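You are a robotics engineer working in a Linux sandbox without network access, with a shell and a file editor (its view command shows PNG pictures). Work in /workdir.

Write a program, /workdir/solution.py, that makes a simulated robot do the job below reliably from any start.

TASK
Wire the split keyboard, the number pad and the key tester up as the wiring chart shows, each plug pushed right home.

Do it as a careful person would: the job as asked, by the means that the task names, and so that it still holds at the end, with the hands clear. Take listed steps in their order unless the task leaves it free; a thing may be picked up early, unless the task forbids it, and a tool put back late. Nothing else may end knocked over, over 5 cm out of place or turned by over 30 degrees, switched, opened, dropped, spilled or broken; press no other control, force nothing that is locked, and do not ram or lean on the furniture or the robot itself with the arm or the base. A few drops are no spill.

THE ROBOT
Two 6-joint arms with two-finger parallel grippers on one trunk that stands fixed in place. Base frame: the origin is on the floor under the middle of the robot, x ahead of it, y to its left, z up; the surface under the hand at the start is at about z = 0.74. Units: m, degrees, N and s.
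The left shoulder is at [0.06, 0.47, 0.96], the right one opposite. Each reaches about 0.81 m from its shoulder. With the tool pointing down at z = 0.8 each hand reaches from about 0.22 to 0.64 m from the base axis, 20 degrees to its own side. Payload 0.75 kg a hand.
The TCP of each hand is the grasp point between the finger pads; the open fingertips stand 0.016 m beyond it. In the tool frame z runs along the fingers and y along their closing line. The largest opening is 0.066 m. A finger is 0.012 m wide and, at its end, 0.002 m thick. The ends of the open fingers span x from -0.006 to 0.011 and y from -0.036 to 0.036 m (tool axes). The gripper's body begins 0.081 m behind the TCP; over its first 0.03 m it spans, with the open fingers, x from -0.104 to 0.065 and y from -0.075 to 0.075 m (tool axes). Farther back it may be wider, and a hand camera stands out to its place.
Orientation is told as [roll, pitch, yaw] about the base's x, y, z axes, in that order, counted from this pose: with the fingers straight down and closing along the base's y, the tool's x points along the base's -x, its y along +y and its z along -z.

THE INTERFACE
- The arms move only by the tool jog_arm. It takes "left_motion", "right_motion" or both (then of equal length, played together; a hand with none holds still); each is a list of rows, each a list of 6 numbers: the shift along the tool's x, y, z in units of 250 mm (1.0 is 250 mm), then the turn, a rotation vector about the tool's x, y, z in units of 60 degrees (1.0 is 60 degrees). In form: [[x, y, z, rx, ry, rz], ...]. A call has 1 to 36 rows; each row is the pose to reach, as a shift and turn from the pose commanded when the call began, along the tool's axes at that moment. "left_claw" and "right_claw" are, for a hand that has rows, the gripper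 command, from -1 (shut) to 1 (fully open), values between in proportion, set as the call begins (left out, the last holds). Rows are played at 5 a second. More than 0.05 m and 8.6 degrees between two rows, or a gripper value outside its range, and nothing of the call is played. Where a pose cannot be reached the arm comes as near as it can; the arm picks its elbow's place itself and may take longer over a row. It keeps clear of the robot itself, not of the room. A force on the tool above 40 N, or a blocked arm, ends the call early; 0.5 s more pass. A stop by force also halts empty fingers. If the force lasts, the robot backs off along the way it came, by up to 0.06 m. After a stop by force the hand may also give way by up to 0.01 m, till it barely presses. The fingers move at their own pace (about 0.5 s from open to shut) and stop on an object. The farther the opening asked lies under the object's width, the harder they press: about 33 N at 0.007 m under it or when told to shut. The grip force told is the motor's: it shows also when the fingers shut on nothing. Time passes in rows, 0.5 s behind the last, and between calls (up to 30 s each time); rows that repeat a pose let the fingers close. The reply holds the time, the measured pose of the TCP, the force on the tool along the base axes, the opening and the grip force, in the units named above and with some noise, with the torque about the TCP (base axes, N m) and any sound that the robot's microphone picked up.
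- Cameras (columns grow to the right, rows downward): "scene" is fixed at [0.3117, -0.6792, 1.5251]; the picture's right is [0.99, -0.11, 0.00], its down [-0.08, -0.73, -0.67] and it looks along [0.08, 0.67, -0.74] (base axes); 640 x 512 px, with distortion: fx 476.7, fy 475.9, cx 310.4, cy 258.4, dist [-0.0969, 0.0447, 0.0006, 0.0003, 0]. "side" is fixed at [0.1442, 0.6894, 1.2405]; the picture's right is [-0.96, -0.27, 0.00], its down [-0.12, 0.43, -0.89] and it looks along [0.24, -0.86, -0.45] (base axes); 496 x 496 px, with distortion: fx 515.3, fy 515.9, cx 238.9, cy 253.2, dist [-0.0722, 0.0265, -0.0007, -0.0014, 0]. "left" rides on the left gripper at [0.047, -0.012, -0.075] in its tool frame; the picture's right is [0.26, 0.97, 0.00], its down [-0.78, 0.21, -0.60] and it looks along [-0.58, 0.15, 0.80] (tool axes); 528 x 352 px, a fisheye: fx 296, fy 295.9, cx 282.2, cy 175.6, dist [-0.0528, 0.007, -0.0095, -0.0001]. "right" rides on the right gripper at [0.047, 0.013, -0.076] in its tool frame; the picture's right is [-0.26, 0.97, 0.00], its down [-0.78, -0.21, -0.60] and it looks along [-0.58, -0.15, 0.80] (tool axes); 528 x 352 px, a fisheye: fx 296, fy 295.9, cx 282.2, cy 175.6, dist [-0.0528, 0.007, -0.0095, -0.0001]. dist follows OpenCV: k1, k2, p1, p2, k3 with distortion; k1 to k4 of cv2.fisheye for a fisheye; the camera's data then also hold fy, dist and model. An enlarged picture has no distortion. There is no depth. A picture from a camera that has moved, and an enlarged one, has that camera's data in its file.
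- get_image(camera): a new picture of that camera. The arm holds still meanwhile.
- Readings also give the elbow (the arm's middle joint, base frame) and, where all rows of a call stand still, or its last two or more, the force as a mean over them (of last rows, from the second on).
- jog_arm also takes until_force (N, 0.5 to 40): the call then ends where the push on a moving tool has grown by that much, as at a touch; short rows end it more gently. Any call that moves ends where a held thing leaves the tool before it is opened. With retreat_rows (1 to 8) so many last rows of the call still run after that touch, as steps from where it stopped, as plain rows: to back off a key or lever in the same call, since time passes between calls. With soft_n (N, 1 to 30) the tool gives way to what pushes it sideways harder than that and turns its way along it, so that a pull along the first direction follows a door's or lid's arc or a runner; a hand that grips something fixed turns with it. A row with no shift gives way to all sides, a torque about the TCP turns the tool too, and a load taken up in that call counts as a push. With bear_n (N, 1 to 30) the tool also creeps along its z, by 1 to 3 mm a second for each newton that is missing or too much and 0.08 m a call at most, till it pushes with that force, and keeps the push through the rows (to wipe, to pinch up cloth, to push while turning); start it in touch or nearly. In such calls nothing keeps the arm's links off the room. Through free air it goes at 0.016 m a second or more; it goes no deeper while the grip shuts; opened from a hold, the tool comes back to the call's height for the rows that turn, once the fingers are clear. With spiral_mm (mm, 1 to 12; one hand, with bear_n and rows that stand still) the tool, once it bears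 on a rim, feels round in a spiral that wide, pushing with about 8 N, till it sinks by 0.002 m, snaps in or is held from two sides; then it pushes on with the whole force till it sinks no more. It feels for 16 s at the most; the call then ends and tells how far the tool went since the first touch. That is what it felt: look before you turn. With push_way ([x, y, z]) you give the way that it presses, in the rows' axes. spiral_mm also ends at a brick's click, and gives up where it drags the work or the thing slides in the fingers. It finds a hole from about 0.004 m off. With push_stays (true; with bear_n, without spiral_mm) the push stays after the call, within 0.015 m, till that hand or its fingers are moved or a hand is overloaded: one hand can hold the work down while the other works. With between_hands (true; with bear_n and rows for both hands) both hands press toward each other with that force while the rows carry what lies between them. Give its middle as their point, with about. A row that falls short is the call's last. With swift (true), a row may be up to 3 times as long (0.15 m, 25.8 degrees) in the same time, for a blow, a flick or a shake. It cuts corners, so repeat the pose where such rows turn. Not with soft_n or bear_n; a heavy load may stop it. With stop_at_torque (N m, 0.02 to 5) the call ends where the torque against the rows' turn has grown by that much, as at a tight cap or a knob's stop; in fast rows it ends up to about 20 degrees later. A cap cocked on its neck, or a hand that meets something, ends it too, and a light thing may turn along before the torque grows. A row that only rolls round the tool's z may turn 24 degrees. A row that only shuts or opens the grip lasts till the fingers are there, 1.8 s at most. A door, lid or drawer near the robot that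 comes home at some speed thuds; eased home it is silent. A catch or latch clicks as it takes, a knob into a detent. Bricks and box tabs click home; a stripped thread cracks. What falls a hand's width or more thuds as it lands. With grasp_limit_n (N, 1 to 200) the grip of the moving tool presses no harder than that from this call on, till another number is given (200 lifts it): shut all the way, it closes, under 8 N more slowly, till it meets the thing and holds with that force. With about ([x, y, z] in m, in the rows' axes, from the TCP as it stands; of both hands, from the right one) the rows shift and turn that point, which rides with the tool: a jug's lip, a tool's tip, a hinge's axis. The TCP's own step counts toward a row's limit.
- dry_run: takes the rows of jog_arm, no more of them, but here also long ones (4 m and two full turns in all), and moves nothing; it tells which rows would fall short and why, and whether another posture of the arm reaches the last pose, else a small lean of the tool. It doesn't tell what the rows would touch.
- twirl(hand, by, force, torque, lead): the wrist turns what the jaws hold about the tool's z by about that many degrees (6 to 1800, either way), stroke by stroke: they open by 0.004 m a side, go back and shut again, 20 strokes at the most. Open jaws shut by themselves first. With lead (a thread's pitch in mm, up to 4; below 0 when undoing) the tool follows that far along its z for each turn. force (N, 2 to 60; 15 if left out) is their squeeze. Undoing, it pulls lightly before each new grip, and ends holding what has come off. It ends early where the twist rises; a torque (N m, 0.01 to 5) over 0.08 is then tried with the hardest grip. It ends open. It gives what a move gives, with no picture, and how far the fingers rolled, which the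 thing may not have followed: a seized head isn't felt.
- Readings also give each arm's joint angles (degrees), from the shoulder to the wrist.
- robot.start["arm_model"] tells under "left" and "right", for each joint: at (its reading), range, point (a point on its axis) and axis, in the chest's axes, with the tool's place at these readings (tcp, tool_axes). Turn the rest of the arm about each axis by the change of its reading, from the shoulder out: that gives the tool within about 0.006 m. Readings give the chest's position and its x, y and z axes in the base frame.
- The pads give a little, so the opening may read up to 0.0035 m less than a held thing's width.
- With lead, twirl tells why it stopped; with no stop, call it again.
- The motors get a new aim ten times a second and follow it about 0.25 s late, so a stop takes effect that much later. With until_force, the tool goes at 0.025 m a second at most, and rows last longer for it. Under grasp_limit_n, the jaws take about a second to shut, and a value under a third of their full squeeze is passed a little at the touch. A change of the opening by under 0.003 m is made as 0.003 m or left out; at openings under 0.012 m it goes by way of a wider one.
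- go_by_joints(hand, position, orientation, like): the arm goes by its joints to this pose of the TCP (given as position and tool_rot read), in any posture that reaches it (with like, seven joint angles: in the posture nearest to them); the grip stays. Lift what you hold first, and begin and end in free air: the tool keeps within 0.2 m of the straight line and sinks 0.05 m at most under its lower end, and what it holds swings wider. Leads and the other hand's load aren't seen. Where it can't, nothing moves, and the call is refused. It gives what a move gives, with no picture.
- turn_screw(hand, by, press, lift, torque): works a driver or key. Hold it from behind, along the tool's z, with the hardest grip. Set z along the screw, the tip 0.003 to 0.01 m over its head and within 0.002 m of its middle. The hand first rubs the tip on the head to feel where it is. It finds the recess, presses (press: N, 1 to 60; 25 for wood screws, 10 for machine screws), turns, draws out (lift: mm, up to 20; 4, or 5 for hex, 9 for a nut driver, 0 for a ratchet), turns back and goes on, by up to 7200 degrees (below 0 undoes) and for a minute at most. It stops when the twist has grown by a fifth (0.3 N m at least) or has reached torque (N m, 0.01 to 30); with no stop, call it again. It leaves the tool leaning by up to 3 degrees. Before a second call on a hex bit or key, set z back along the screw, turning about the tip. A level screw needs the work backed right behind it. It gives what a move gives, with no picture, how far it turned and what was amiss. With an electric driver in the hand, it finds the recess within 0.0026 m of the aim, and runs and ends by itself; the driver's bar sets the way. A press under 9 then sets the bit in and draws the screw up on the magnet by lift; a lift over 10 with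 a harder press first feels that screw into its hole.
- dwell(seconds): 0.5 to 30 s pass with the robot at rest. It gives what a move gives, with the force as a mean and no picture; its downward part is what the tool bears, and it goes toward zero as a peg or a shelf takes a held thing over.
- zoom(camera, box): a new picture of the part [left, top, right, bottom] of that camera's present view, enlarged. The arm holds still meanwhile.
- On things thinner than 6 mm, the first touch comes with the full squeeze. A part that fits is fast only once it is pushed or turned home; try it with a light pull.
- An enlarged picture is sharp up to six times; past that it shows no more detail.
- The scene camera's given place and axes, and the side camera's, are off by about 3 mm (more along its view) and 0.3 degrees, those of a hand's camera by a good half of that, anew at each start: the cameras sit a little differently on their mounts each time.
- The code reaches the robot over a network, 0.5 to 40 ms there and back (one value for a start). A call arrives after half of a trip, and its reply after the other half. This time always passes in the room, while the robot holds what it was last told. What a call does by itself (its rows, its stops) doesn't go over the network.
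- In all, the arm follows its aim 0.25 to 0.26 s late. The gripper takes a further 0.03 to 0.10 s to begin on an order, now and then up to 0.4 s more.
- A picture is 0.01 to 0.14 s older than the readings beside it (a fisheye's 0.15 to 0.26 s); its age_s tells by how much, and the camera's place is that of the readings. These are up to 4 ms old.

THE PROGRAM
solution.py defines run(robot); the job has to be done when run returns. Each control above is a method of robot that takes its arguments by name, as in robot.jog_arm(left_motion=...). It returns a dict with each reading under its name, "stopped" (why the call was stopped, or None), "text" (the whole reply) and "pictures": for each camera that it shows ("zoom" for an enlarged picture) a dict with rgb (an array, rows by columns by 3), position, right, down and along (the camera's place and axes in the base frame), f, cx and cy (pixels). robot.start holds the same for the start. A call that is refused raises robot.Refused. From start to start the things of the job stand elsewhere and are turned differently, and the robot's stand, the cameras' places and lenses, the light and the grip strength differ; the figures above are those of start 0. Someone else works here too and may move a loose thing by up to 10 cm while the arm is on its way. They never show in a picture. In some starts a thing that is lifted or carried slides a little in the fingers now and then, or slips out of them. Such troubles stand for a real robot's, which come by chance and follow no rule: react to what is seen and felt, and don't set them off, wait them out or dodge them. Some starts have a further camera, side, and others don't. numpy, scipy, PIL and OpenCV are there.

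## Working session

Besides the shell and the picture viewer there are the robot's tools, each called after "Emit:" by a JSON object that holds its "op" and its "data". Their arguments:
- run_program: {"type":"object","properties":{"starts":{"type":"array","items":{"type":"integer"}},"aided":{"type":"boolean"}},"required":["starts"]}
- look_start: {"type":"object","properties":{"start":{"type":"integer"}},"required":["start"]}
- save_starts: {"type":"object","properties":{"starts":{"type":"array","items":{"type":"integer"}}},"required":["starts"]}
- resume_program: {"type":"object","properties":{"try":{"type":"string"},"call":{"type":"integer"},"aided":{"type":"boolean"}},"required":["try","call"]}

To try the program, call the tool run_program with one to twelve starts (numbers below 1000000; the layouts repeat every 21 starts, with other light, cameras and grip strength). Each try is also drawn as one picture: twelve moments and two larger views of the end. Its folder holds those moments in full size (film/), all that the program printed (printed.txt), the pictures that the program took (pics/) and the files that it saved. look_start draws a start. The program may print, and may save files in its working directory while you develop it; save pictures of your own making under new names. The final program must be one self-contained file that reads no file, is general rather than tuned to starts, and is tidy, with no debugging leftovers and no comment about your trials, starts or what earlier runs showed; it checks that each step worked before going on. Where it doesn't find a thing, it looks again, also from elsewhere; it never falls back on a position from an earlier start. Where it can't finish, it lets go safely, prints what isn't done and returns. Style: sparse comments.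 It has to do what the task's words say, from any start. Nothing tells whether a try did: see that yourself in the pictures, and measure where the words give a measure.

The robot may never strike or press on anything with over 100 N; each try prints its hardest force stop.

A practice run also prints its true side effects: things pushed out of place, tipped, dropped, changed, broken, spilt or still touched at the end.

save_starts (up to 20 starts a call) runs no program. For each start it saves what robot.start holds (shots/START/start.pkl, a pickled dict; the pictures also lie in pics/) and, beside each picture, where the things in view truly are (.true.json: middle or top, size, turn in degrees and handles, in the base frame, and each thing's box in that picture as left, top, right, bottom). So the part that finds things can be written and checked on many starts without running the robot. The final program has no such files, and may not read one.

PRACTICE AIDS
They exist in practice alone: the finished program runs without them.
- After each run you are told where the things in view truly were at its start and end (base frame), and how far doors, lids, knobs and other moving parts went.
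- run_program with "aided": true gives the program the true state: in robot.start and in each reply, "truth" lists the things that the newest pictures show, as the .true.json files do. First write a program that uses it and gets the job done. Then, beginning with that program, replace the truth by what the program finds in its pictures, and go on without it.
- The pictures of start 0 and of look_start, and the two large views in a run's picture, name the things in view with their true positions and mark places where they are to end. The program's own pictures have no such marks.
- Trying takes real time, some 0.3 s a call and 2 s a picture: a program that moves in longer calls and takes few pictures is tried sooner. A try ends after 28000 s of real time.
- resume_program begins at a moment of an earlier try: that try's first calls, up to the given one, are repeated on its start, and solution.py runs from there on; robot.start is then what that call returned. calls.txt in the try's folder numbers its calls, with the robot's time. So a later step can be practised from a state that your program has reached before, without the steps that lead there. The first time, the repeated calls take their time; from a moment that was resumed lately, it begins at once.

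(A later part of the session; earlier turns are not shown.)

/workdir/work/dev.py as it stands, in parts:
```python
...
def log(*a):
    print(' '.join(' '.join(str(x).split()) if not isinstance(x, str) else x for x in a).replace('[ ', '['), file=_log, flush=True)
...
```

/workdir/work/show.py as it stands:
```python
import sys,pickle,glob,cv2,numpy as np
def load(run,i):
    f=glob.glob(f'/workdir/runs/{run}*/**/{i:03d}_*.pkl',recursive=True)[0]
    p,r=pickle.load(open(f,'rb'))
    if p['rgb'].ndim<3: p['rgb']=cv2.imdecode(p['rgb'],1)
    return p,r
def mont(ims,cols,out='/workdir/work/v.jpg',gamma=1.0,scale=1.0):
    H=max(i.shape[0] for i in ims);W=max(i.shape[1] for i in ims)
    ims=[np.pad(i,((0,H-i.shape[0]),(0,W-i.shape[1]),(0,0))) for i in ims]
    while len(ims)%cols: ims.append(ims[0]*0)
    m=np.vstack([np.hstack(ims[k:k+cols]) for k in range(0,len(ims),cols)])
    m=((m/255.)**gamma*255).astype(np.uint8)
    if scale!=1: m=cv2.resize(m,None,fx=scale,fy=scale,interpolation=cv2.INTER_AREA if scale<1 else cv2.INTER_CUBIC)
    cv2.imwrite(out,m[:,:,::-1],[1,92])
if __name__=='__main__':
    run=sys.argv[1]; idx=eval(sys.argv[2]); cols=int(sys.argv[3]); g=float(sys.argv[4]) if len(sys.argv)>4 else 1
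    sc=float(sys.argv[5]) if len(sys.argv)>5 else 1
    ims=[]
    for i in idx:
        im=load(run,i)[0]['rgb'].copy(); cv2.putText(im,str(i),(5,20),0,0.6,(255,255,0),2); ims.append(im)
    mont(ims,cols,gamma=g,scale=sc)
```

```bash
cd /workdir; python3 work/sum.py 021_start22 021_start27 | cut -c1-230
```

```text
== 021_start22
25 key tester USB 1 (449,166|-27) 2.54 left -16 0.0 g14.9 e3 P21 c0.0
41 main half USB (353,0|-29) 2.65 right -16 0.0 g11.8 e3 P18 c-0.1
56 number pad USB (430,250|-2) 2.74 left -12 0.1 g11.8 e6 P14 c-0.2
73 key tester USB 2 (428,338|51) 2.35 left -16 0.0 land+6/0 g14.9 !!the yellow plug sits badly in the fingers lay(422,191|0)
88 key tester USB 2 (417,216|15) 2.57 left -20 0.0 land+12/353 !!the yellow plug lies under a cable
94 key tester USB 2 (418,217|15) 2.51 left -12 0.0 DRAG(y) g3.4 <pop@96> lay(422,179|0) c-0.1 c-0.1
110 power pack OUT (348,315|36) 2.73 left -16 0.0 g9.9 e3 P21 c0.1
132 main half LINK (370,-174|10) 2.73 right -12 0.1 g8.8 e2 P21 c0.1
154 second half LINK (391,-278|-47) 2.72 right -16 0.0 g9.0 e2 P21 c0.1
176 key tester POWER (421,207|28) 1.76 left -16 0.0 land+12/312 !!the red plug lies under a cable
190 key tester POWER (418,204|29) 1.90 left -20 0.0 DRAG(r) !!the red cord cannot be taken
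203 key tester POWER (418,204|30) 1.82 left -12 0.0 land+6/392 g9.9 e3 P24 c1.6 c1.6
216 again key tester POWER 1.629409077730922 g9.9 e3 P30(miss [8.9, -0.9, -0.4]) c0.1
232 key tester USB 2 (468,241|150) 1.97 left 0 inf DRAG(y) !!the yellow cord cannot be taken
244 key tester USB 2 (469,243|145) 2.01 left 0 inf DRAG(y) !!the yellow cord cannot be taken
256 key tester USB 2 (468,242|149) 1.99 left 0 inf DRAG(y) !!the yellow cord cannot be taken
268 key tester USB 1 (483,310|112) 1.92 left 0 inf DRAG(b) !!the blue cord cannot be taken
280 key tester USB 2 (467,249|137) 2.02 left 0 inf DRAG(y) !!the yellow cord cannot be taken
292 key tester USB 1 (480,311|130) 1.95 left 0 inf DRAG(b) !!the blue cord cannot be taken
304 key tester USB 2 (467,247|141) 1.98 left 0 inf DRAG(y) !!the yellow cord cannot be taken
316 key tester USB 1 (483,310|115) 1.86 left 0 inf DRAG(b) !!the blue cord cannot be taken
328 key tester USB 2 (467,248|139) 1.98 left 0 inf DRAG(y) !!the yellow cord cannot be taken
340 key tester USB 1 (483,310|111) 1.90 left 0 inf DRAG(b) !!the blue cord cannot be taken
352 key tester USB 2 (469,243|147) 2.01 left 0 inf DRAG(y) !!the yellow cord cannot be taken
364 key tester USB 1 (484,310|131) 1.73 left 0 inf DRAG(b) !!the blue cord cannot be taken
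376 key tester USB 2 (468,241|150) 2.00 left 0 inf DRAG(y) !!the yellow cord cannot be taken
388 key tester USB 1 (482,308|133) 1.90 left 0 inf DRAG(b) !!the blue cord cannot be taken
400 key tester USB 2 (468,242|149) 1.98 left 0 inf DRAG(y) !!the yellow cord cannot be taken
412 key tester USB 1 (483,310|113) 1.94 left 0 inf DRAG(b) !!the blue cord cannot be taken
424 key tester USB 2 (468,242|148) 2.00 left 0 inf DRAG(y) !!the yellow cord cannot be taken
436 key tester USB 1 (481,307|135) 1.89 left 0 inf DRAG(b) !!the blue cord cannot be taken
448 key tester USB 2 (469,241|150) 2.01 left 0 inf DRAG(y) !!the yellow cord cannot be taken
460 key tester USB 1 (482,309|119) 1.87 left 0 inf DRAG(b) !!the blue cord cannot be taken
472 key tester USB 2 (468,248|138) 1.99 left 0 inf DRAG(y) !!the yellow cord cannot be taken
484 key tester USB 1 (483,311|110) 1.93 left 0 inf DRAG(b) !!the blue cord cannot be taken
496 key tester USB 2 (467,249|137) 2.00 left 0 inf DRAG(y) !!the yellow cord cannot be taken
508 key tester USB 1 (480,311|130) 1.92 left 0 inf DRAG(b) !!the blue cord cannot be taken
520 key tester USB 1 (490,319|72) 2.11 left 0 inf DRAG(b) !!the blue cord cannot be taken
533 key tester USB 2 (467,249|137) 2.01 left 0 inf DRAG(y) !!the yellow cord cannot be taken
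... 48 629 key tester USB 1 (479,312|129) 1.91 left 0 inf DRAG(b) !!the blue cord cannot be taken
== 021_start27
26 power pack OUT (465,314|-8) 2.64 left -12 0.1 g9.8 <STOP@36 40N> e3 P30 c2.4 c2.4
38 again power pack OUT 2.358120095334143 g9.8 e3 P30(miss [9.8, 1.0, -0.4]) c0.1
47 key tester POWER (443,219|-13) 2.64 left -12 0.1 g9.8 e2 P21 c0.6
62 key tester USB 2 (457,180|-7) 2.58 left -16 0.0 land+0/419 !!the yellow plug lies under a cable
69 number pad USB (450,79|-7) 2.62 left -24 0.0 g11.8 e4 P14 c-0.1
85 key tester USB 2 (544,14|-1) 2.38 left 0 inf DRAG(y) !!the yellow cord cannot be taken
94 key tester USB 2 (465,185|32) 2.58 left -12 0.0 land-12/2 g14.8 e3 P18 c-0.0
116 main half USB (385,-139|-28) 2.65 right -16 0.0 g11.9 e3 P14 c-0.2
131 key tester USB 1 (537,-85|-7) 2.24 left 0 inf DRAG(b) !!the blue cord cannot be taken
135 key tester USB 1 (531,-85|-6) 2.28 left 0 inf DRAG(b) !!the blue cord cannot be taken
139 key tester USB 1 (537,-86|-7) 2.24 left 0 inf DRAG(b) !!the blue cord cannot be taken
143 key tester USB 1 (535,-85|-5) 2.32 left 0 inf DRAG(b) !!the blue cord cannot be taken
147 key tester USB 1 (550,-97|-5) 2.35 left 0 inf SHIFT(b 1 -16 F) !!the blue plug is not where it was
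153 main half LINK (455,-235|-9) 2.65 right -16 0.0 g9.0 e2 P21 c0.2
166 second half LINK (443,-338|-46) 2.46 right -16 0.0 g9.0 e1 P21 c0.2
177 key tester USB 1 (555,-103|-4) 2.37 left 0 inf DRAG(b) !!the blue cord cannot be taken
179 key tester USB 1 (535,-88|-6) 2.32 left 0 inf DRAG(b) !!the blue cord cannot be taken
181 key tester USB 1 (535,-88|-3) 2.20 left 0 inf DRAG(b) !!the blue cord cannot be taken
183 key tester USB 1 (540,-92|-4) 2.26 left 0 inf SHIFT(b 1 0 F) !!the blue plug is not where it was
187 key tester USB 1 (535,-88|-4) 2.24 left 0 inf DRAG(b) !!the blue cord cannot be taken
189 key tester USB 1 (535,-88|-4) 2.21 left 0 inf DRAG(b) !!the blue cord cannot be taken
191 key tester USB 1 (547,-97|-4) 2.32 left 0 inf SHIFT(b 1 -16 F) !!the blue plug is not where it was
195 key tester USB 1 (535,-88|-4) 2.25 left 0 inf DRAG(b) !!the blue cord cannot be taken
197 key tester USB 1 (534,-87|-3) 2.28 left 0 inf DRAG(b) !!the blue cord cannot be taken
199 key tester USB 1 (550,-100|-4) 2.25 left 0 inf DRAG(b) !!the blue cord cannot be taken
201 key tester USB 1 (536,-88|-5) 2.24 left 0 inf DRAG(b) !!the blue cord cannot be taken
203 key tester USB 1 (535,-87|-7) 2.16 left 0 inf DRAG(b) !!the blue cord cannot be taken
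205 key tester USB 1 (551,-100|-5) 2.27 left 0 inf DRAG(b) !!the blue cord cannot be taken
207 key tester USB 1 (536,-88|-4) 2.26 left 0 inf DRAG(b) !!the blue cord cannot be taken
209 key tester USB 1 (535,-83|0) 2.25 left 0 inf DRAG(b) !!the blue cord cannot be taken
211 key tester USB 1 (545,-97|-5) 2.27 left 0 inf SHIFT(b 1 -16 F) !!the blue plug is not where it was
215 key tester USB 1 (536,-88|-6) 2.33 left 0 inf DRAG(b) !!the blue cord cannot be taken
217 key tester USB 1 (535,-88|-5) 2.19 left 0 inf DRAG(b) !!the blue cord cannot be taken
219 key tester USB 1 (537,-89|-6) 2.33 left 0 inf DRAG(b) !!the blue cord cannot be taken
221 key tester USB 1 (535,-88|-4) 2.24 left 0 inf DRAG(b) !!the blue cord cannot be taken
223 key tester USB 1 (534,-88|-4) 2.20 left 0 inf DRAG(b) !!the blue cord cannot be taken
225 key tester USB 1 (541,-93|-5) 2.28 left 0 inf DRAG(b) !!the blue cord cannot be taken
227 key tester USB 1 (536,-88|-6) 2.32 left 0 inf DRAG(b) !!the blue cord cannot be taken
229 key tester USB 1 (536,-88|-6) 2.22 left 0 inf DRAG(b) !!the blue cord cannot be taken
... 49 247 key tester USB 1 (536,-88|-7) 2.15 left 0 inf DRAG(b) !!the blue cord cannot be taken
```

```bash
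cd /workdir && python3 work/sum.py 021_start24 | cut -c1-200 | head -24; python3 work/sum.py 021_start21 021_start26 021_start30 | grep -v "^[0-9]* [a-zA-Z0-9 ]* ([-0-9,|]*) [0-9.]* [a-z]* -[0-9]* [0-9.]* g[0-9.]* e[0-5] P[0-9]* \(c-\?0.[0-6] \?\)*$" | cut -c1-230
```

```text
== 021_start24
26 power pack OUT (482,163|-4) 2.70 left -16 0.0 g9.9 e2 P21 c-0.2
41 key tester POWER (472,60|-26) 2.69 left -16 0.0 g9.9 e2 P21 c0.3
56 key tester USB 2 (480,183|6) 2.32 left -16 0.0 land-24/172 down[-10.4, -11.0, 12.3] g14.9 !!the yellow plug sits badly in the fingers lay(454,90|0)
66 number pad USB (445,23|2) 2.72 right -36 0.0 g11.7 MISS MISS MISS !!the yellow plug sits badly in the fingers lay(504,-42|0)
125 key tester USB 1 (454,-16|9) 2.41 left -24 1.5 g14.9 e4 P21 c0.0
142 main half USB (473,-206|-52) 2.44 right -16 0.0 g11.9 MISS MISS e33 P18 c-0.1
200 main half LINK (416,-246|18) 2.47 right -12 0.3 g8.8 e2 P21 c0.2
220 second half LINK (457,-343|-31) 2.60 right -16 0.0 g8.8 e3 P21 c0.3
234 key tester USB 2 (437,176|48) 2.41 left -20 0.0 g14.8 e3 P14 c0.1
247 number pad USB (499,-45|3) 2.71 right -40 0.0 !!number pad USB is not as it was !!not all sockets were found
316 number pad USB (508,-49|0) 2.67 right -40 0.0 !!number pad USB is not as it was !!not all sockets were found
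377 number pad USB (501,-45|3) 2.44 right -40 0.0 !!number pad USB is not as it was !!not all sockets were found
438 number pad USB (500,-44|4) 2.35 right -40 0.0 !!number pad USB is not as it was !!not all sockets were found
499 number pad USB (502,-45|2) 2.28 right -40 0.0 !!number pad USB is not as it was !!not all sockets were found
565 number pad USB (375,358|0) 2.08 right -36 inf SHIFT(y 0 -4 F) !!the yellow plug is not where it was
571 number pad USB (502,-46|2) 2.46 right -40 0.0 !!number pad USB is not as it was !!not all sockets were found
632 number pad USB (501,-45|3) 2.60 right -40 0.0 !!number pad USB is not as it was !!not all sockets were found
701 number pad USB (509,-48|0) 2.72 right -40 0.0 !!number pad USB is not as it was !!not all sockets were found
770 number pad USB (508,-49|0) 2.70 right -40 0.0 !!number pad USB is not as it was !!not all sockets were found
831 number pad USB (501,-45|3) 2.68 right -40 0.0 !!number pad USB is not as it was !!not all sockets were found
892 number pad USB (499,-44|4) 2.40 right -40 0.0 !!number pad USB is not as it was !!not all sockets were found
953 number pad USB (502,-45|2) 2.24 right -40 0.0 !!number pad USB is not as it was !!not all sockets were found
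1014 number pad USB (501,-45|3) 2.72 right -40 0.0 !!number pad USB is not as it was !!not all sockets were found
== 021_start21
26 number pad USB (411,98|-9) 2.66 left -32 2.2 g11.8 e10 P13 c-0.1
79 key tester POWER (431,58|-41) 2.66 left -16 0.0 land+6/0 g9.9 e2 P18 c0.1
138 second half LINK (435,-391|-35) 2.65 right -16 0.0 g8.9 !!second half LINK does not show past the plug lay(453,-242|0)
167 again key tester USB 2 1.247358641617206 g14.9 <STOP@170  the arm was blocked; > <STOP@170  the arm was blocked; > e2 P30(miss [11.5, -0.2, 1.6]) c0.0 c0.1 c0.3 c-0.1 c-0.0 c-0.0 c-0.1 c0.1 c0.0
== 021_start26
25 power pack OUT (455,280|4) 2.67 left -16 0.0 down[0.7, -0.7, 6.0] g9.9 e2 P21 c0.3
38 key tester POWER (459,163|-19) 2.63 left -16 0.0 down[1.5, -1.4, 6.2] g9.9 e2 P21 c0.3
53 key tester USB 2 (469,118|-18) 2.66 left -16 0.0 down[0.2, -0.8, 5.1] g14.8 e2 P21 c0.0
65 number pad USB (453,25|-9) 2.63 left -40 0.0 g11.9 !!the yellow plug sits badly in the fingers lay(455,-10|0)
71 number pad USB (441,-25|-31) 2.58 left -40 0.4 land-12/33 down[-2.1, -4.2, 3.6] g11.9 e13 P14 c0.1
95 key tester USB 1 (466,-46|1) 2.33 left 0 inf SHIFT(b 1 -16 F) g14.9 lay(427,57|40)
99 key tester USB 1 (418,51|39) 2.46 left -16 0.0 down[0.5, -0.0, 5.0] g14.9 e4 P18 c0.0
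== 021_start30
25 power pack OUT (439,352|8) 2.61 left -8 0.3 g10.0 <STOP@34 40N> e2 P30(miss [4.4, -0.9, 0.5]) c5.7
36 again power pack OUT 5.727529157272468 g10.0 e2 P18 c1.3 c0.5
89 key tester USB 1 (407,64|-19) 2.28 left -16 0.0 land+0/304 !!the blue plug lies under a cable
110 key tester USB 1 (491,-40|-4) 2.31 left 0 inf DRAG(b) !!the blue cord cannot be taken
113 key tester USB 1 (491,-40|-3) 2.30 left 0 inf DRAG(b) !!the blue cord cannot be taken
116 key tester USB 1 (492,-41|-2) 2.25 left 0 inf DRAG(b) !!the blue cord cannot be taken
119 key tester USB 1 (491,-40|-3) 2.33 left 0 inf DRAG(b) !!the blue cord cannot be taken
134 second half LINK (493,-118|-2) 2.62 right 0 inf DRAG(g) !!the green cord cannot be taken
149 key tester USB 1 (491,-41|-3) 2.31 left 0 inf DRAG(b) !!the blue cord cannot be taken
151 key tester USB 1 (494,-41|-2) 2.32 left 0 inf DRAG(b) !!the blue cord cannot be taken
153 key tester USB 1 (491,-40|-3) 2.34 left 0 inf DRAG(b) !!the blue cord cannot be taken
155 key tester USB 1 (490,-40|-2) 2.30 left 0 inf DRAG(b) !!the blue cord cannot be taken
157 key tester USB 1 (493,-42|-2) 2.35 left 0 inf DRAG(b) !!the blue cord cannot be taken
159 key tester USB 1 (491,-40|-3) 2.33 left 0 inf DRAG(b) !!the blue cord cannot be taken
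161 key tester USB 1 (405,63|-18) 2.26 left -12 0.0 land+0/345 g15.0 e1 P21 c-0.1 c1.4 c1.4 c0.3 c-0.2 c-0.1 c0.1 c-0.1 c0.1 c0.1
179 again power pack OUT 1.362714720021216 g10.0 e1 P30(miss [10.2, 3.3, -0.0]) c0.0 c0.1 c0.2 c-0.1 c-0.1 c0.2 c-0.1 c0.2 c0.1
```

```bash
cd /workdir && awk '/^pic 66 /,/^pic 100 /' runs/021_start24/log.txt | grep -v "^pic\|cand" | cut -c1-150 | sed 's/\[[-0-9. ]*\] TIP/TIP/' | head -90
```

```text
  plug green jack [453.2 -339.2 739.9] [-4.3 3.8 20.1] 1.67 0.96
JOB number pad USB [445.4 23.8 743.3] [-0.4 2.4 2.8] 2.72 right -36 0.0 0
  sockets usb_c [551.3 -18.9 756.6] -0.8 [-0. 2.2 -0. ] 2.5
  plug yellow usb_c [456.8 28.5 744.8] [0.5 1.5 0.7] 1.77 0.97
  plug yellow usb_c [456.9 28.3 747. ] [0.4 1.5 0.8] 1.80 0.83
  strands 29 0.0 0 [0.4 1.5 0.8]
  down [-0.8 -0.7 0.4] [-1. -3.1 0.9]
  grip 11.7 33.2
  hand [-6.7 0.8 23.7] [1.2 37. 0.2] 0.96
  hand [-6.7 0.7 23.9] [1.1 37. 0.2] 0.94
  sock [2.1 -0. -0.5] 0.89 0.98 TIP [-24. -1.2 -0.7] [-0.4 0.3 0.5]
  hand [-6.7 0.7 23.7] [1. 36.9 0.2] 0.93
  sock [-0. -0.1 0.7] 0.83 0.94 TIP [-13.3 -1.8 -2.2] [-0. 0. 0.]
  hand [-6.7 0.8 23.7] [1.1 37. 0.3] 0.95
  sock [0.6 -0.1 -0.4] 0.86 0.92 TIP [-6.6 -0.4 0.3] [0.3 -0.1 -0.3]
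  glide -6.5 [-6.6 -0.4 0.3]
  glide -4.5 [-5. 1.2 0. ]
  hand [-6.7 0.8 23.6] [1.1 37. 0.3] 0.95
  sock [0.2 0.1 0.1] 0.89 0.94 TIP [-4.1 -0.4 -0.4] [0.7 -0.1 -0.5]
  glide -3.5 [-4.1 -0.4 -0.4]
  hand [-6.7 0.7 23.7] [1.1 37. 0.3] 0.89
  sock [-0.9 0.2 0.1] 0.82 0.98 TIP [-1.7 1.2 -2.1] [1.1 0.2 -0.4]
  enter 0 [0. 0.] [-1.7 1.2 -2.1] [-4.5 -3.6 1.9]
  hand [-6.9 0.8 23.4] [1. 35.2 0.3] 0.95
  sock [-0.1 1. 0.2] 0.89 0.86 TIP [-0.8 -1.2 0.5] [-0.4 -1.7 -0.1]
  enter 3 [-0.6 1. ] [-0.8 -1.2 0.5] [-5.6 -3.1 0.2]
  hand [-7. 0.7 23.4] [1. 35.2 0.3] 0.95
  sock [-0.1 0.5 -0.1] 0.91 0.86 TIP [0.1 -1.4 0.2] [-0.4 0.4 -0.3]
  enter 3 [0.6 0.5] [0.1 -1.4 0.2] [-7.5 -4.8 1.7]
  hand [-6.9 0.8 23.4] [1. 35.2 0.3] 0.95
  sock [0. 0.5 0. ] 0.88 0.86 TIP [0.5 -1.5 0.3] [-0.5 0.1 -0.2]
  enter 4 [1.3 0.2] [0.5 -1.5 0.3] [-6.8 -4. 4.3]
  hand [-7. 0.7 23.4] [1. 35.2 0.3] 0.95
  sock [-0.1 0.5 -0.1] 0.92 0.86 TIP [0.5 -1.6 0.3] [-0.5 0.3 -0.4]
  enter 4 [2.1 0.1] [0.5 -1.6 0.3] [-11.4 -8.4 3.5]
  hand [-6.9 0.7 23.3] [0.9 35.2 0.3] 0.94
  sock [-0. 0.1 -0.1] 0.91 0.83 TIP [0.6 -1.6 0.2] [-0.5 0.3 -0.4]
  enter 5 [2.9 0.1] [0.6 -1.6 0.2] [-6.9 -2.7 5.7]
  hand [-6.9 0.7 23.3] [0.9 35.1 0.2] 0.94
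  sock [0. 0. 0.1] 0.86 0.83 TIP [0.6 -1.6 0.2] [-0.5 0.2 -0.5]
  enter 5 [3.7 0. ] [0.6 -1.6 0.2] [-10.2 -6.5 4.7]
  hand [-7. 0.7 23.3] [0.9 35.1 0.2] 0.94
  sock [-0. 0.1 -0.1] 0.91 0.83 TIP [0.6 -1.6 0.2] [-0.4 0.2 -0.4]
  enter 5 [4.5 0. ] [0.6 -1.6 0.2] [-7.7 -6.4 5.2]
  hand [-6.9 0.7 23.3] [0.8 35.1 0.2] 0.95
  sock [0.1 0.1 0.1] 0.86 0.83 TIP [0.5 -1.6 0.3] [-0.4 0.2 -0.4]
  enter 6 [5.3 0. ] [0.5 -1.6 0.3] [-12. -11.5 4.9]
  hand [-7. 0.7 23.3] [0.8 35.1 0.1] 0.95
  sock [-0. 0. -0.1] 0.91 0.83 TIP [0.6 -1.7 0.3] [-0.5 0.2 -0.5]
  enter 6 [6.1 0. ] [0.6 -1.7 0.3] [-12.1 -10.1 5.5]
  hand [-7. 0.7 23.3] [0.7 35.1 0.1] 0.95
  sock [0. 0. 0.] 0.88 0.83 TIP [0.5 -1.7 0.3] [-0.6 0.3 -0.3]
  enter 7 [6.9 0. ] [0.5 -1.7 0.3] [-9.2 -6.1 3.4]
  hand [-7. 0.7 23.3] [0.7 35.1 0. ] 0.95
  sock [-0. 0. -0.] 0.90 0.86 TIP [0.5 -1.7 0.3] [-0.6 0.3 -0.4]
  enter 7 [7.8 0. ] [0.5 -1.7 0.3] [-9.4 -8. 3. ]
  hand [-6.9 0.7 23.3] [0.7 35.1 0. ] 0.95
  sock [0. 0.1 -0. ] 0.89 0.86 TIP [0.5 -1.7 0.3] [-0.6 0.3 -0.5]
  enter 7 [8.6 0. ] [0.5 -1.7 0.3] [-10.4 -8.6 3.1]
  hand [-7. 0.7 23.3] [0.5 35.1 -0.1] 0.94
  sock [-0.1 4. -0.7] 0.86 0.88 TIP [-3. 3.7 1.9] [0.1 0. 2. ]
  enter 8 [9.5 0. ] [-3. 3.7 1.9] [-2.3 -0.5 -5. ]
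  missed
  hand [-6.9 0.7 23.2] [0.6 35.1 0.1] 0.90
  sock [-0.6 -3.4 0.5] 0.81 0.96 TIP [-14.4 0.1 -2.1] [-0.7 0.2 0.3]
  hand [-6.9 0.7 23.3] [0.7 35.1 0.1] 0.89
  sock [0. 0.1 0.1] 0.85 0.94 TIP [-13.7 -1.2 -3.2] [-0.4 0.2 0.3]
  hand [-6.9 0.8 23.2] [0.7 35. 0.2] 0.96
  sock [-0.2 0.2 0.2] 0.82 0.94 TIP [-6.2 1. 0.3] [0.5 0.1 -0.6]
  glide -6.5 [-6.2 1. 0.3]
  glide -4.5 [-4.8 -0.1 0.3]
  hand [-6.9 0.8 23.2] [0.7 35.1 0.3] 0.96
  sock [0.3 -0.1 -0.1] 0.84 1.00 TIP [-1.6 0.7 -1.1] [0.8 -0. -0.8]
  enter 0 [0. 0.] [-1.6 0.7 -1.1] [-5.3 -5.2 3. ]
  hand [-7.2 0.7 23. ] [0.6 33.3 0.3] 0.93
  sock [0. 1.5 0.1] 0.85 0.76 TIP [-1.1 -1.1 0.6] [-0.3 -1.5 0. ]
  enter 3 [-0.3 0.5] [-1.1 -1.1 0.6] [-5.2 -2.6 0.8]
  hand [-7.2 0.8 23. ] [0.6 33.3 0.3] 0.93
  sock [-0.1 0.1 -0.2] 0.90 0.81 TIP [-0.6 -1.1 0.6] [-0.1 0.3 -0.2]
  enter 3 [0.6 -0.3] [-0.6 -1.1 0.6] [-6.9 -4.7 2. ]
  hand [-7.2 0.8 23. ] [0.6 33.3 0.3] 0.93
  sock [-0. 0.7 -0.1] 0.90 0.83 TIP [-0.1 -1.3 0.6] [-0.3 0.2 -0.4]
  enter 4 [1.1 -0.6] [-0.1 -1.3 0.6] [-10.1 -7.4 3.8]
  hand [-7.2 0.8 22.9] [0.6 33.3 0.3] 0.92
  sock [0. 0.1 -0. ] 0.88 0.80 TIP [0. -1.3 0.5] [-0.3 0.2 -0.4]
  enter 4 [1.7 -0.9] [0. -1.3 0.5] [-11.6 -7.7 5.2]
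  hand [-7.2 0.7 22.9] [0.6 33.3 0.3] 0.93
  sock [0. 0.1 -0. ] 0.89 0.80 TIP [0.1 -1.4 0.5] [-0.3 0.4 -0.3]
  enter 5 [2.4 -0.4] [0.1 -1.4 0.5] [-14. -10.5 7.4]
  hand [-7.2 0.7 22.9] [0.5 33.2 0.3] 0.93
```

```bash
cd /workdir/work && python3 show.py 021_start24 "[56,59,60,72,76,82,248,249,250]" 3 0.8 0.7
```

```text
(no output)
```

View /workdir/work/v.jpg

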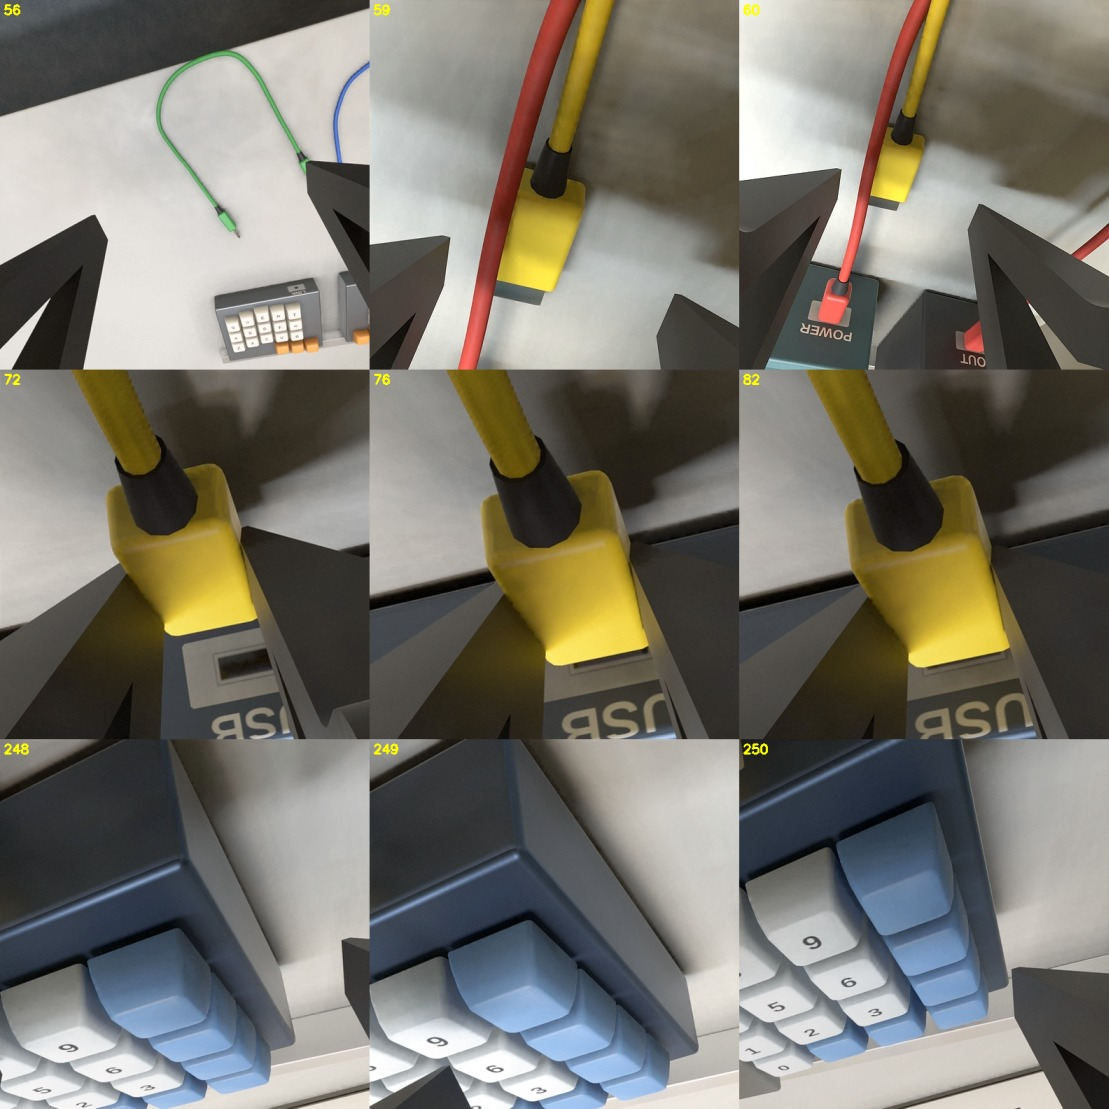

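```bash
cd /workdir && python3 - <<'E'
import pickle,glob,numpy as np
np.set_printoptions(precision=1,suppress=True,linewidth=200)
for i in list(range(73,84))+[88,89,90,100,110,116,117,118,119,120]:
    p,d=pickle.load(open(glob.glob('runs/021_start24/%03d_*.pkl'%i)[0],'rb'))
    print(i,np.array(d['right_position'])*1e3,np.array(d['right_joint angles']),np.array(d['right_contact_force']),[v for k,v in d.items() if 'out of' in k],[t['centre'] for t in d['truth'] if t['name']=='number pad'])
E
awk '/^pic 108 /,/^pic 121 /' runs/021_start24/log.txt | grep -v "^pic\|cand\|hand \[" | cut -c1-150 | sed 's/\[[-0-9. ]*\] TIP/TIP/' | head -40; awk '/^pic 247 /,/^pic 268 /' runs/021_start24/log.txt | grep -v "^pic" | cut -c1-150 | head -40
```

```text
73 [521.8 -19.2 771.5] [ 53.7  61.9   0.   52.2 -43.   50.4  76.5] [-2.8 -4.1  0.9] [] [[0.599, -0.021, 0.761]]
74 [524.6 -19.1 770.9] [ 53.4  62.3   0.   51.5 -42.8  50.4  76.4] [-2.9 -3.1  0.6] [] [[0.599, -0.021, 0.761]]
75 [526.1 -17.3 769.4] [ 53.3  63.    0.   50.3 -42.2  50.5  75.9] [-4.5 -3.6  1.9] [] [[0.599, -0.021, 0.761]]
76 [526.8 -18.6 771.6] [ 53.4  63.3   0.   49.3 -42.   51.9  74.3] [-5.6 -3.1  0.2] [] [[0.599, -0.021, 0.761]]
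77 [528.2 -18.3 772.2] [ 52.9  64.    0.   46.8 -38.6  53.6  71. ] [-7.5 -4.8  1.7] [] [[0.599, -0.021, 0.761]]
78 [528.5 -17.9 772.1] [ 52.9  64.1   0.   46.7 -39.   53.5  71.2] [-6.8 -4.   4.3] [] [[0.599, -0.021, 0.761]]
79 [528.6 -17.4 772.1] [ 52.9  64.3   0.   46.2 -38.7  53.8  70.9] [-11.4  -8.4   3.5] [] [[0.599, -0.021, 0.761]]
80 [528.7 -17.4 771.9] [ 52.9  64.3   0.   46.2 -38.6  53.7  70.9] [-6.9 -2.7  5.7] [] [[0.599, -0.021, 0.761]]
81 [528.7 -17.4 772. ] [ 52.9  64.3   0.   46.3 -38.6  53.7  70.9] [-10.2  -6.5   4.7] [] [[0.599, -0.021, 0.761]]
82 [528.7 -17.3 771.9] [ 52.9  64.3   0.   46.3 -38.6  53.7  70.9] [-7.7 -6.4  5.2] [] [[0.599, -0.021, 0.761]]
83 [528.7 -17.2 772. ] [ 52.9  64.3   0.   46.3 -38.5  53.7  70.9] [-12.  -11.5   4.9] [] [[0.599, -0.021, 0.761]]
88 [525.3  -8.4 772.9] [ 53.4  64.2   0.   46.2 -38.2  52.4  70.4] [-2.3 -0.5 -5. ] [] [[0.596, -0.015, 0.761]]
89 [513.2 -14.  769.4] [ 54.3  62.8   0.   49.9 -39.7  53.   74.1] [ 2.   3.1 -1.8] [] [[0.598, -0.018, 0.761]]
90 [513.8 -15.1 768.4] [ 54.2  62.7   0.   50.1 -39.7  52.7  74.4] [ 1.4  2.2 -2. ] [] [[0.598, -0.018, 0.761]]
100 [528.3 -12.9 771.9] [ 52.8  66.3   0.   41.4 -35.4  56.8  68.7] [-10.7  -5.1   8.7] [] [[0.598, -0.018, 0.761]]
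110 [526.7 -11.6 772.2] [ 53.1  66.2   0.   41.5 -35.7  56.9  69.6] [-6.8 -3.5  2.9] [] [[0.598, -0.017, 0.761]]
116 [527.7 -11.8 771.1] [ 53.   66.7   0.   40.8 -35.4  57.2  69. ] [-16.1  -1.4   9.6] [] [[0.598, -0.017, 0.761]]
117 [528.1 -12.  771.3] [ 52.6  66.7   0.   40.2 -33.9  57.5  67.6] [-23.8  -8.4   5.5] [] [[0.598, -0.017, 0.761]]
118 [534.8 -15.9 771.6] [ 51.9  66.9   0.   39.7 -33.7  57.2  66.9] [-21.  -6.   1.] [] [[0.599, -0.018, 0.761]]
119 [529.2 -22.3 772. ] [ 52.1  63.9   0.   46.1 -35.9  54.5  70.6] [ 7.9  6.4 -3.5] [] [[0.595, -0.022, 0.761]]
120 [ 319.7 -359.6 1000.3] [ 22.5 -11.8   0.  114.5   0.8  79.5  19.9] [0.2 0.3 0.5] [] [[0.554, -0.04, 0.761]]
  sock [0. 0. -0.] 0.86 0.91 TIP [-7. 0.8 -0.4] [0.1 0.1 -0.4]
  glide -6.5 [-7. 0.8 -0.4]
  glide -4.5 [-5. -0.4 -0.5]
  sock [0.5 2.4 -0. ] 0.84 0.83 TIP [-2.3 -0.7 0.8] [0.6 -0.3 -0.7]
  enter 0 [0. 0.] [-2.3 -0.7 0.8] [-3.8 -3.9 1.3]
  sock [-0.1 0.4 -0.1] 0.88 0.76 TIP [-1.9 -0.8 0.8] [-0.1 0.1 -0.3]
  enter 3 [0.3 -0.4] [-1.9 -0.8 0.8] [-6.8 -3.5 2.9]
  sock [-0. 0.1 -0.1] 0.88 0.76 TIP [-1.7 -0.9 0.7] [-0.3 0.2 -0. ]
  enter 5 [0.7 -0.8] [-1.7 -0.9 0.7] [-12.3 -7.6 4.7]
  sock [-0. 0. -0.] 0.86 0.76 TIP [-1.6 -1. 0.6] [-0.3 0.2 -0. ]
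  enter 7 [1.2 -1.1] [-1.6 -1. 0.6] [-12.2 -4.4 5.8]
  sock [0.3 -0.1 -0.2] 0.86 0.74 TIP [-1.8 -0.9 0.7] [-0.3 0.2 -0.3]
  enter 9 [1.7 -1.4] [-1.8 -0.9 0.7] [-15.1 -6. 5.3]
  sock [0.4 -0.1 -0.2] 0.86 0.76 TIP [-1.9 -1. 0.8] [-0.3 0.2 -0.3]
  enter 11 [2.2 -1.7] [-1.9 -1. 0.8] [-18.8 -8.6 5.2]
  sock [-0.2 -0. -0. ] 0.89 0.76 TIP [-1.6 -0.9 0.6] [-0.3 0.2 -0.3]
  enter 13 [2.6 -2.1] [-1.6 -0.9 0.6] [-18.7 -4.8 8.5]
  sock [-0.1 0.1 0.2] 0.83 0.78 TIP [-1.2 -1. 0.3] [-0.5 -0.9 -0.3]
  enter 14 [3.1 -2.4] [-1.2 -1. 0.3] [-16.1 -1.4 9.6]
  sock [0.1 -0.1 -0.3] 0.86 0.75 TIP [-1.1 -1. 0.3] [-0.3 -0. -0.2]
  enter 17 [3.6 -1.2] [-1.1 -1. 0.3] [-23.8 -8.4 5.5]
   [391 jog_arm t=433.9] heard: snap
  enter 20 [4.1 -0.6] [5.6 -4.4 0.7] [-21. -6. 1.]
  missed
SETBACK the yellow plug sits badly in the fingers
  lay [504.3 -42. 744.1] 0.0
ROUND 4 call 397
  plug yellow usb_a [442.1 173.3 737.5] [-2.7 1. 42.6] 1.72 0.91
  plug yellow usb_c [438.2 174.4 743.8] [0.3 2.6 44.4] 1.72 0.64
  plug yellow usb_c [499.7 -45.1 748.7] [2.7 -1.7 3.9] 1.80 0.94
  plug yellow usb_c [551.3 101.4 747. ] [-0.2 -2.6 6.2] 1.55 0.63
JOB number pad USB [499.7 -45.1 748.7] [2.7 -1.7 3.9] 2.71 right -40 0.0 0
  sockets [0.3 1.1 0. ] 2.6
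  sockets [0.3 1.1 0. ] 2.6
  sockets [0.3 1.1 0. ] 2.6
  sockets [0.3 1.1 0. ] 2.6
  sockets [0.3 1.1 0. ] 2.6
  sockets [0.3 1.1 0. ] 2.6
  sockets [0.3 1.1 0. ] 2.6
  sockets [0.3 1.1 0. ] 2.6
SETBACK number pad USB is not as it was
ROUND 10 call 784
  sockets [-0.8 4.1 -0. ] -1.6
  sockets [-0.8 4.1 -0. ] -1.6
  sockets [-0.8 4.1 -0. ] -1.6
  sockets [-0.8 4.1 -0. ] -1.6
  sockets [-0.8 4.1 -0. ] -1.6
  sockets [-0.8 4.1 -0. ] -1.6
  yaw []
  sockets [0.3 1.1 0. ] 2.6
  sockets [0.3 1.1 0. ] 2.6
  sockets [0.3 1.1 0. ] 2.6
  sockets [0.3 1.1 0. ] 2.6
  sockets [0.3 1.1 0. ] 2.6
  sockets [0.3 1.1 0. ] 2.6
  yaw []
```

```bash
cd /workdir && cat > work/t_enter.py <<'E'
import re,glob,sys,numpy as np
kind={'OUT':'barrel','POWER':'barrel','1':'A','2':'A','USB':'C','LINK':'jack'}
seqs=[]
for d in sorted(glob.glob('/workdir/runs/0[12][0-9]_*')):
    if int(d.split('/')[-1][:3])<18: continue
    cur=None
    for l in open(d+'/log.txt'):
        w=l.split()
        if not w: continue
        if w[0]=='JOB' and 'again' not in l: k=kind[l[:l.find('[')].split()[-1]]; way=' '.join(w[-4:-2])
        if w[0]=='enter':
            n=[float(x) for x in re.findall(r'-?\d+\.?\d*',l)]
            if n[0]==0: cur=[]; seqs.append((k,d.split('/')[-1],way,cur))
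            cur.append((n[0],n[3],n[4],n[5]))
for K in ('C','A','barrel','jack'):
    S=[s for s in seqs if s[0]==K]
    first=np.array([s[3][0][1:] for s in S])
    print(K,len(S),'first mean',first.mean(0).round(1),'std',first.std(0).round(1),'len',np.bincount([len(s[3]) for s in S]))
    for s in S:
        if len(s[3])>=5: print('   ',s[1],s[2],' '.join('%d:(%.1f %.1f %.1f)'%e for e in (s[3] if len(s[3])<8 else s[3][:4]+s[3][-3:])))
E
python3 work/t_enter.py
```

```text
C 50 first mean [-1.   0.1 -0.2] std [0.7 1.4 0.7] len [ 0  0  1 18 12  5  5  0  1  1  2  0  0  1  4]
    018_start1 left -16 0:(-1.1 -1.7 0.1) 3:(-0.3 -1.3 -0.0) 3:(0.2 -0.8 0.1) 6:(0.5 -0.3 0.2) 9:(2.5 -0.2 -0.1)
    018_start4 left -28 0:(-2.2 -0.8 0.8) 3:(-1.1 0.1 0.6) 6:(-1.0 0.6 0.7) 9:(-0.2 0.2 0.7) 12:(0.6 0.0 0.6) 15:(5.2 -0.6 1.0)
    019_start13 right -36 0:(-1.2 2.0 -2.3) 3:(-2.0 0.1 -2.9) 5:(-4.2 -0.6 1.1) 7:(-3.5 3.1 1.5) 11:(-0.5 2.5 1.4) 11:(1.9 2.6 1.7) 12:(2.1 2.5 1.5)
    020_start14 left -16 0:(-1.9 -0.9 0.7) 3:(-1.1 -0.2 0.8) 6:(0.4 0.4 0.4) 9:(0.8 0.5 0.3) 12:(1.5 0.3 0.4)
    020_start14 right -36 0:(-1.6 1.1 0.5) 3:(-1.0 2.2 0.5) 3:(0.1 -0.0 0.2) 6:(-0.0 -0.5 0.2) 9:(1.8 0.2 -0.2)
    020_start19 left -32 0:(-2.8 -2.1 1.0) 3:(-2.4 -0.8 1.1) 5:(-2.1 -1.2 1.0) 7:(-2.0 -1.0 1.0) 9:(-0.1 -0.1 0.9) 12:(3.8 -0.1 1.1)
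    020_start2 left -16 0:(-0.3 -1.5 -0.3) 3:(-0.7 -1.0 0.7) 3:(-0.8 -1.0 0.8) 4:(-0.6 -1.0 0.9) 5:(-0.6 -0.9 1.0) 5:(0.0 -0.2 0.7) 8:(1.6 0.3 0.3)
    021_start21 left -32 0:(-1.1 -2.5 0.2) 3:(-0.4 -2.7 0.1) 3:(-0.4 -2.7 0.0) 4:(-0.4 -2.7 0.1) 7:(-1.0 -2.4 -0.0) 7:(0.9 0.4 0.5) 10:(5.9 0.3 0.4)
    021_start22 left -12 0:(-0.7 1.0 -2.8) 3:(-0.7 0.2 -1.9) 3:(-0.8 0.1 -1.6) 4:(-0.5 -0.3 0.8) 7:(0.1 -0.3 0.9) 10:(1.9 0.0 0.6)
    021_start23 left -16 0:(-0.5 -2.1 -1.0) 3:(-0.4 -2.1 -1.0) 3:(-0.4 -1.8 -0.8) 4:(-0.4 -1.7 -0.8) 4:(0.8 0.4 0.1) 7:(1.8 0.4 0.1)
    021_start23 right -16 0:(-0.2 1.8 -0.3) 3:(-0.6 1.9 -0.1) 3:(-0.3 2.0 -0.5) 4:(0.7 0.3 0.0) 7:(1.3 -0.9 -0.0)
    021_start24 right -36 0:(-1.7 1.2 -2.1) 3:(-0.8 -1.2 0.5) 3:(0.1 -1.4 0.2) 4:(0.5 -1.5 0.3) 7:(0.5 -1.7 0.3) 7:(0.5 -1.7 0.3) 8:(-3.0 3.7 1.9)
    021_start24 right -36 0:(-1.6 0.7 -1.1) 3:(-1.1 -1.1 0.6) 3:(-0.6 -1.1 0.6) 4:(-0.1 -1.3 0.6) 7:(0.1 -1.4 0.4) 7:(0.0 -1.4 0.5) 8:(0.0 -1.4 0.5)
    021_start24 right -36 0:(-2.3 -0.7 0.8) 3:(-1.9 -0.8 0.8) 5:(-1.7 -0.9 0.7) 7:(-1.6 -1.0 0.6) 14:(-1.2 -1.0 0.3) 17:(-1.1 -1.0 0.3) 20:(5.6 -4.4 0.7)
    021_start24 right -16 0:(-0.6 -1.1 -0.1) 3:(0.5 -1.5 -0.4) 3:(0.7 -1.5 -0.5) 4:(0.8 -1.5 -0.6) 7:(0.7 -1.5 -0.5) 7:(0.7 -1.5 -0.5) 8:(0.7 -1.6 -0.6)
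    021_start24 right -16 0:(-1.2 -0.9 -0.1) 3:(-0.6 -1.1 0.1) 3:(-0.1 -1.2 -0.1) 4:(-0.0 -1.3 -0.1) 7:(0.2 -1.3 -0.3) 7:(0.1 -1.3 -0.3) 8:(0.1 -1.3 -0.3)
    021_start24 right -16 0:(-1.1 -1.0 -0.1) 3:(-0.7 -1.1 0.0) 3:(0.3 -1.4 -0.3) 4:(1.0 -1.5 -0.4) 4:(1.0 -1.5 -0.4)
    021_start25 left -28 0:(-1.0 -1.1 0.5) 3:(-0.6 -1.0 0.5) 3:(-0.5 -0.9 0.5) 6:(0.1 -1.0 0.6) 7:(0.3 0.0 0.5) 10:(1.5 1.3 0.5)
    021_start26 left -40 0:(-2.9 -3.2 0.1) 3:(-2.0 1.2 0.9) 5:(-1.6 1.1 0.9) 7:(-1.3 1.4 0.8) 11:(0.4 1.8 0.5) 12:(0.8 1.8 0.3) 12:(3.9 1.5 0.7)
A 48 first mean [-1.  -0.6  0. ] std [0.7 0.7 0.7] len [ 0  1  8 34  2  1  0  0  1  1]
    019_start10 left -16 0:(-0.6 1.0 -1.2) 3:(0.3 0.3 0.3) 6:(0.4 -0.1 0.2) 9:(0.2 -0.1 0.2) 15:(0.3 -0.6 -0.1) 18:(0.5 -0.8 0.2) 21:(0.1 -0.9 0.2)
    019_start10 left -16 0:(0.4 -0.6 -1.7) 3:(0.3 -1.2 -1.7) 3:(0.5 -0.1 2.0) 4:(0.3 0.5 0.6) 13:(0.5 -0.8 -0.2) 16:(0.4 -0.2 0.8) 19:(1.2 0.1 1.1)
    019_start16 left -24 0:(-2.2 -1.2 1.2) 3:(-1.0 -0.9 1.3) 3:(-0.3 -0.7 1.0) 4:(0.5 -0.6 0.5) 7:(2.3 -0.2 0.4)
barrel 46 first mean [ 0.   0.1 -0.6] std [0.4 0.4 0.4] len [ 0  0 24 18  3  1]
    019_start11 left -12 0:(-0.1 1.5 -0.3) 3:(-0.2 -0.2 -0.4) 6:(0.1 -0.0 -0.2) 9:(0.9 -0.0 -0.2) 12:(1.8 0.3 -0.6)
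jack 46 first mean [ 0.6 -0.2 -0.4] std [0.5 0.6 0.5] len [ 0 10 29  6  1]
```

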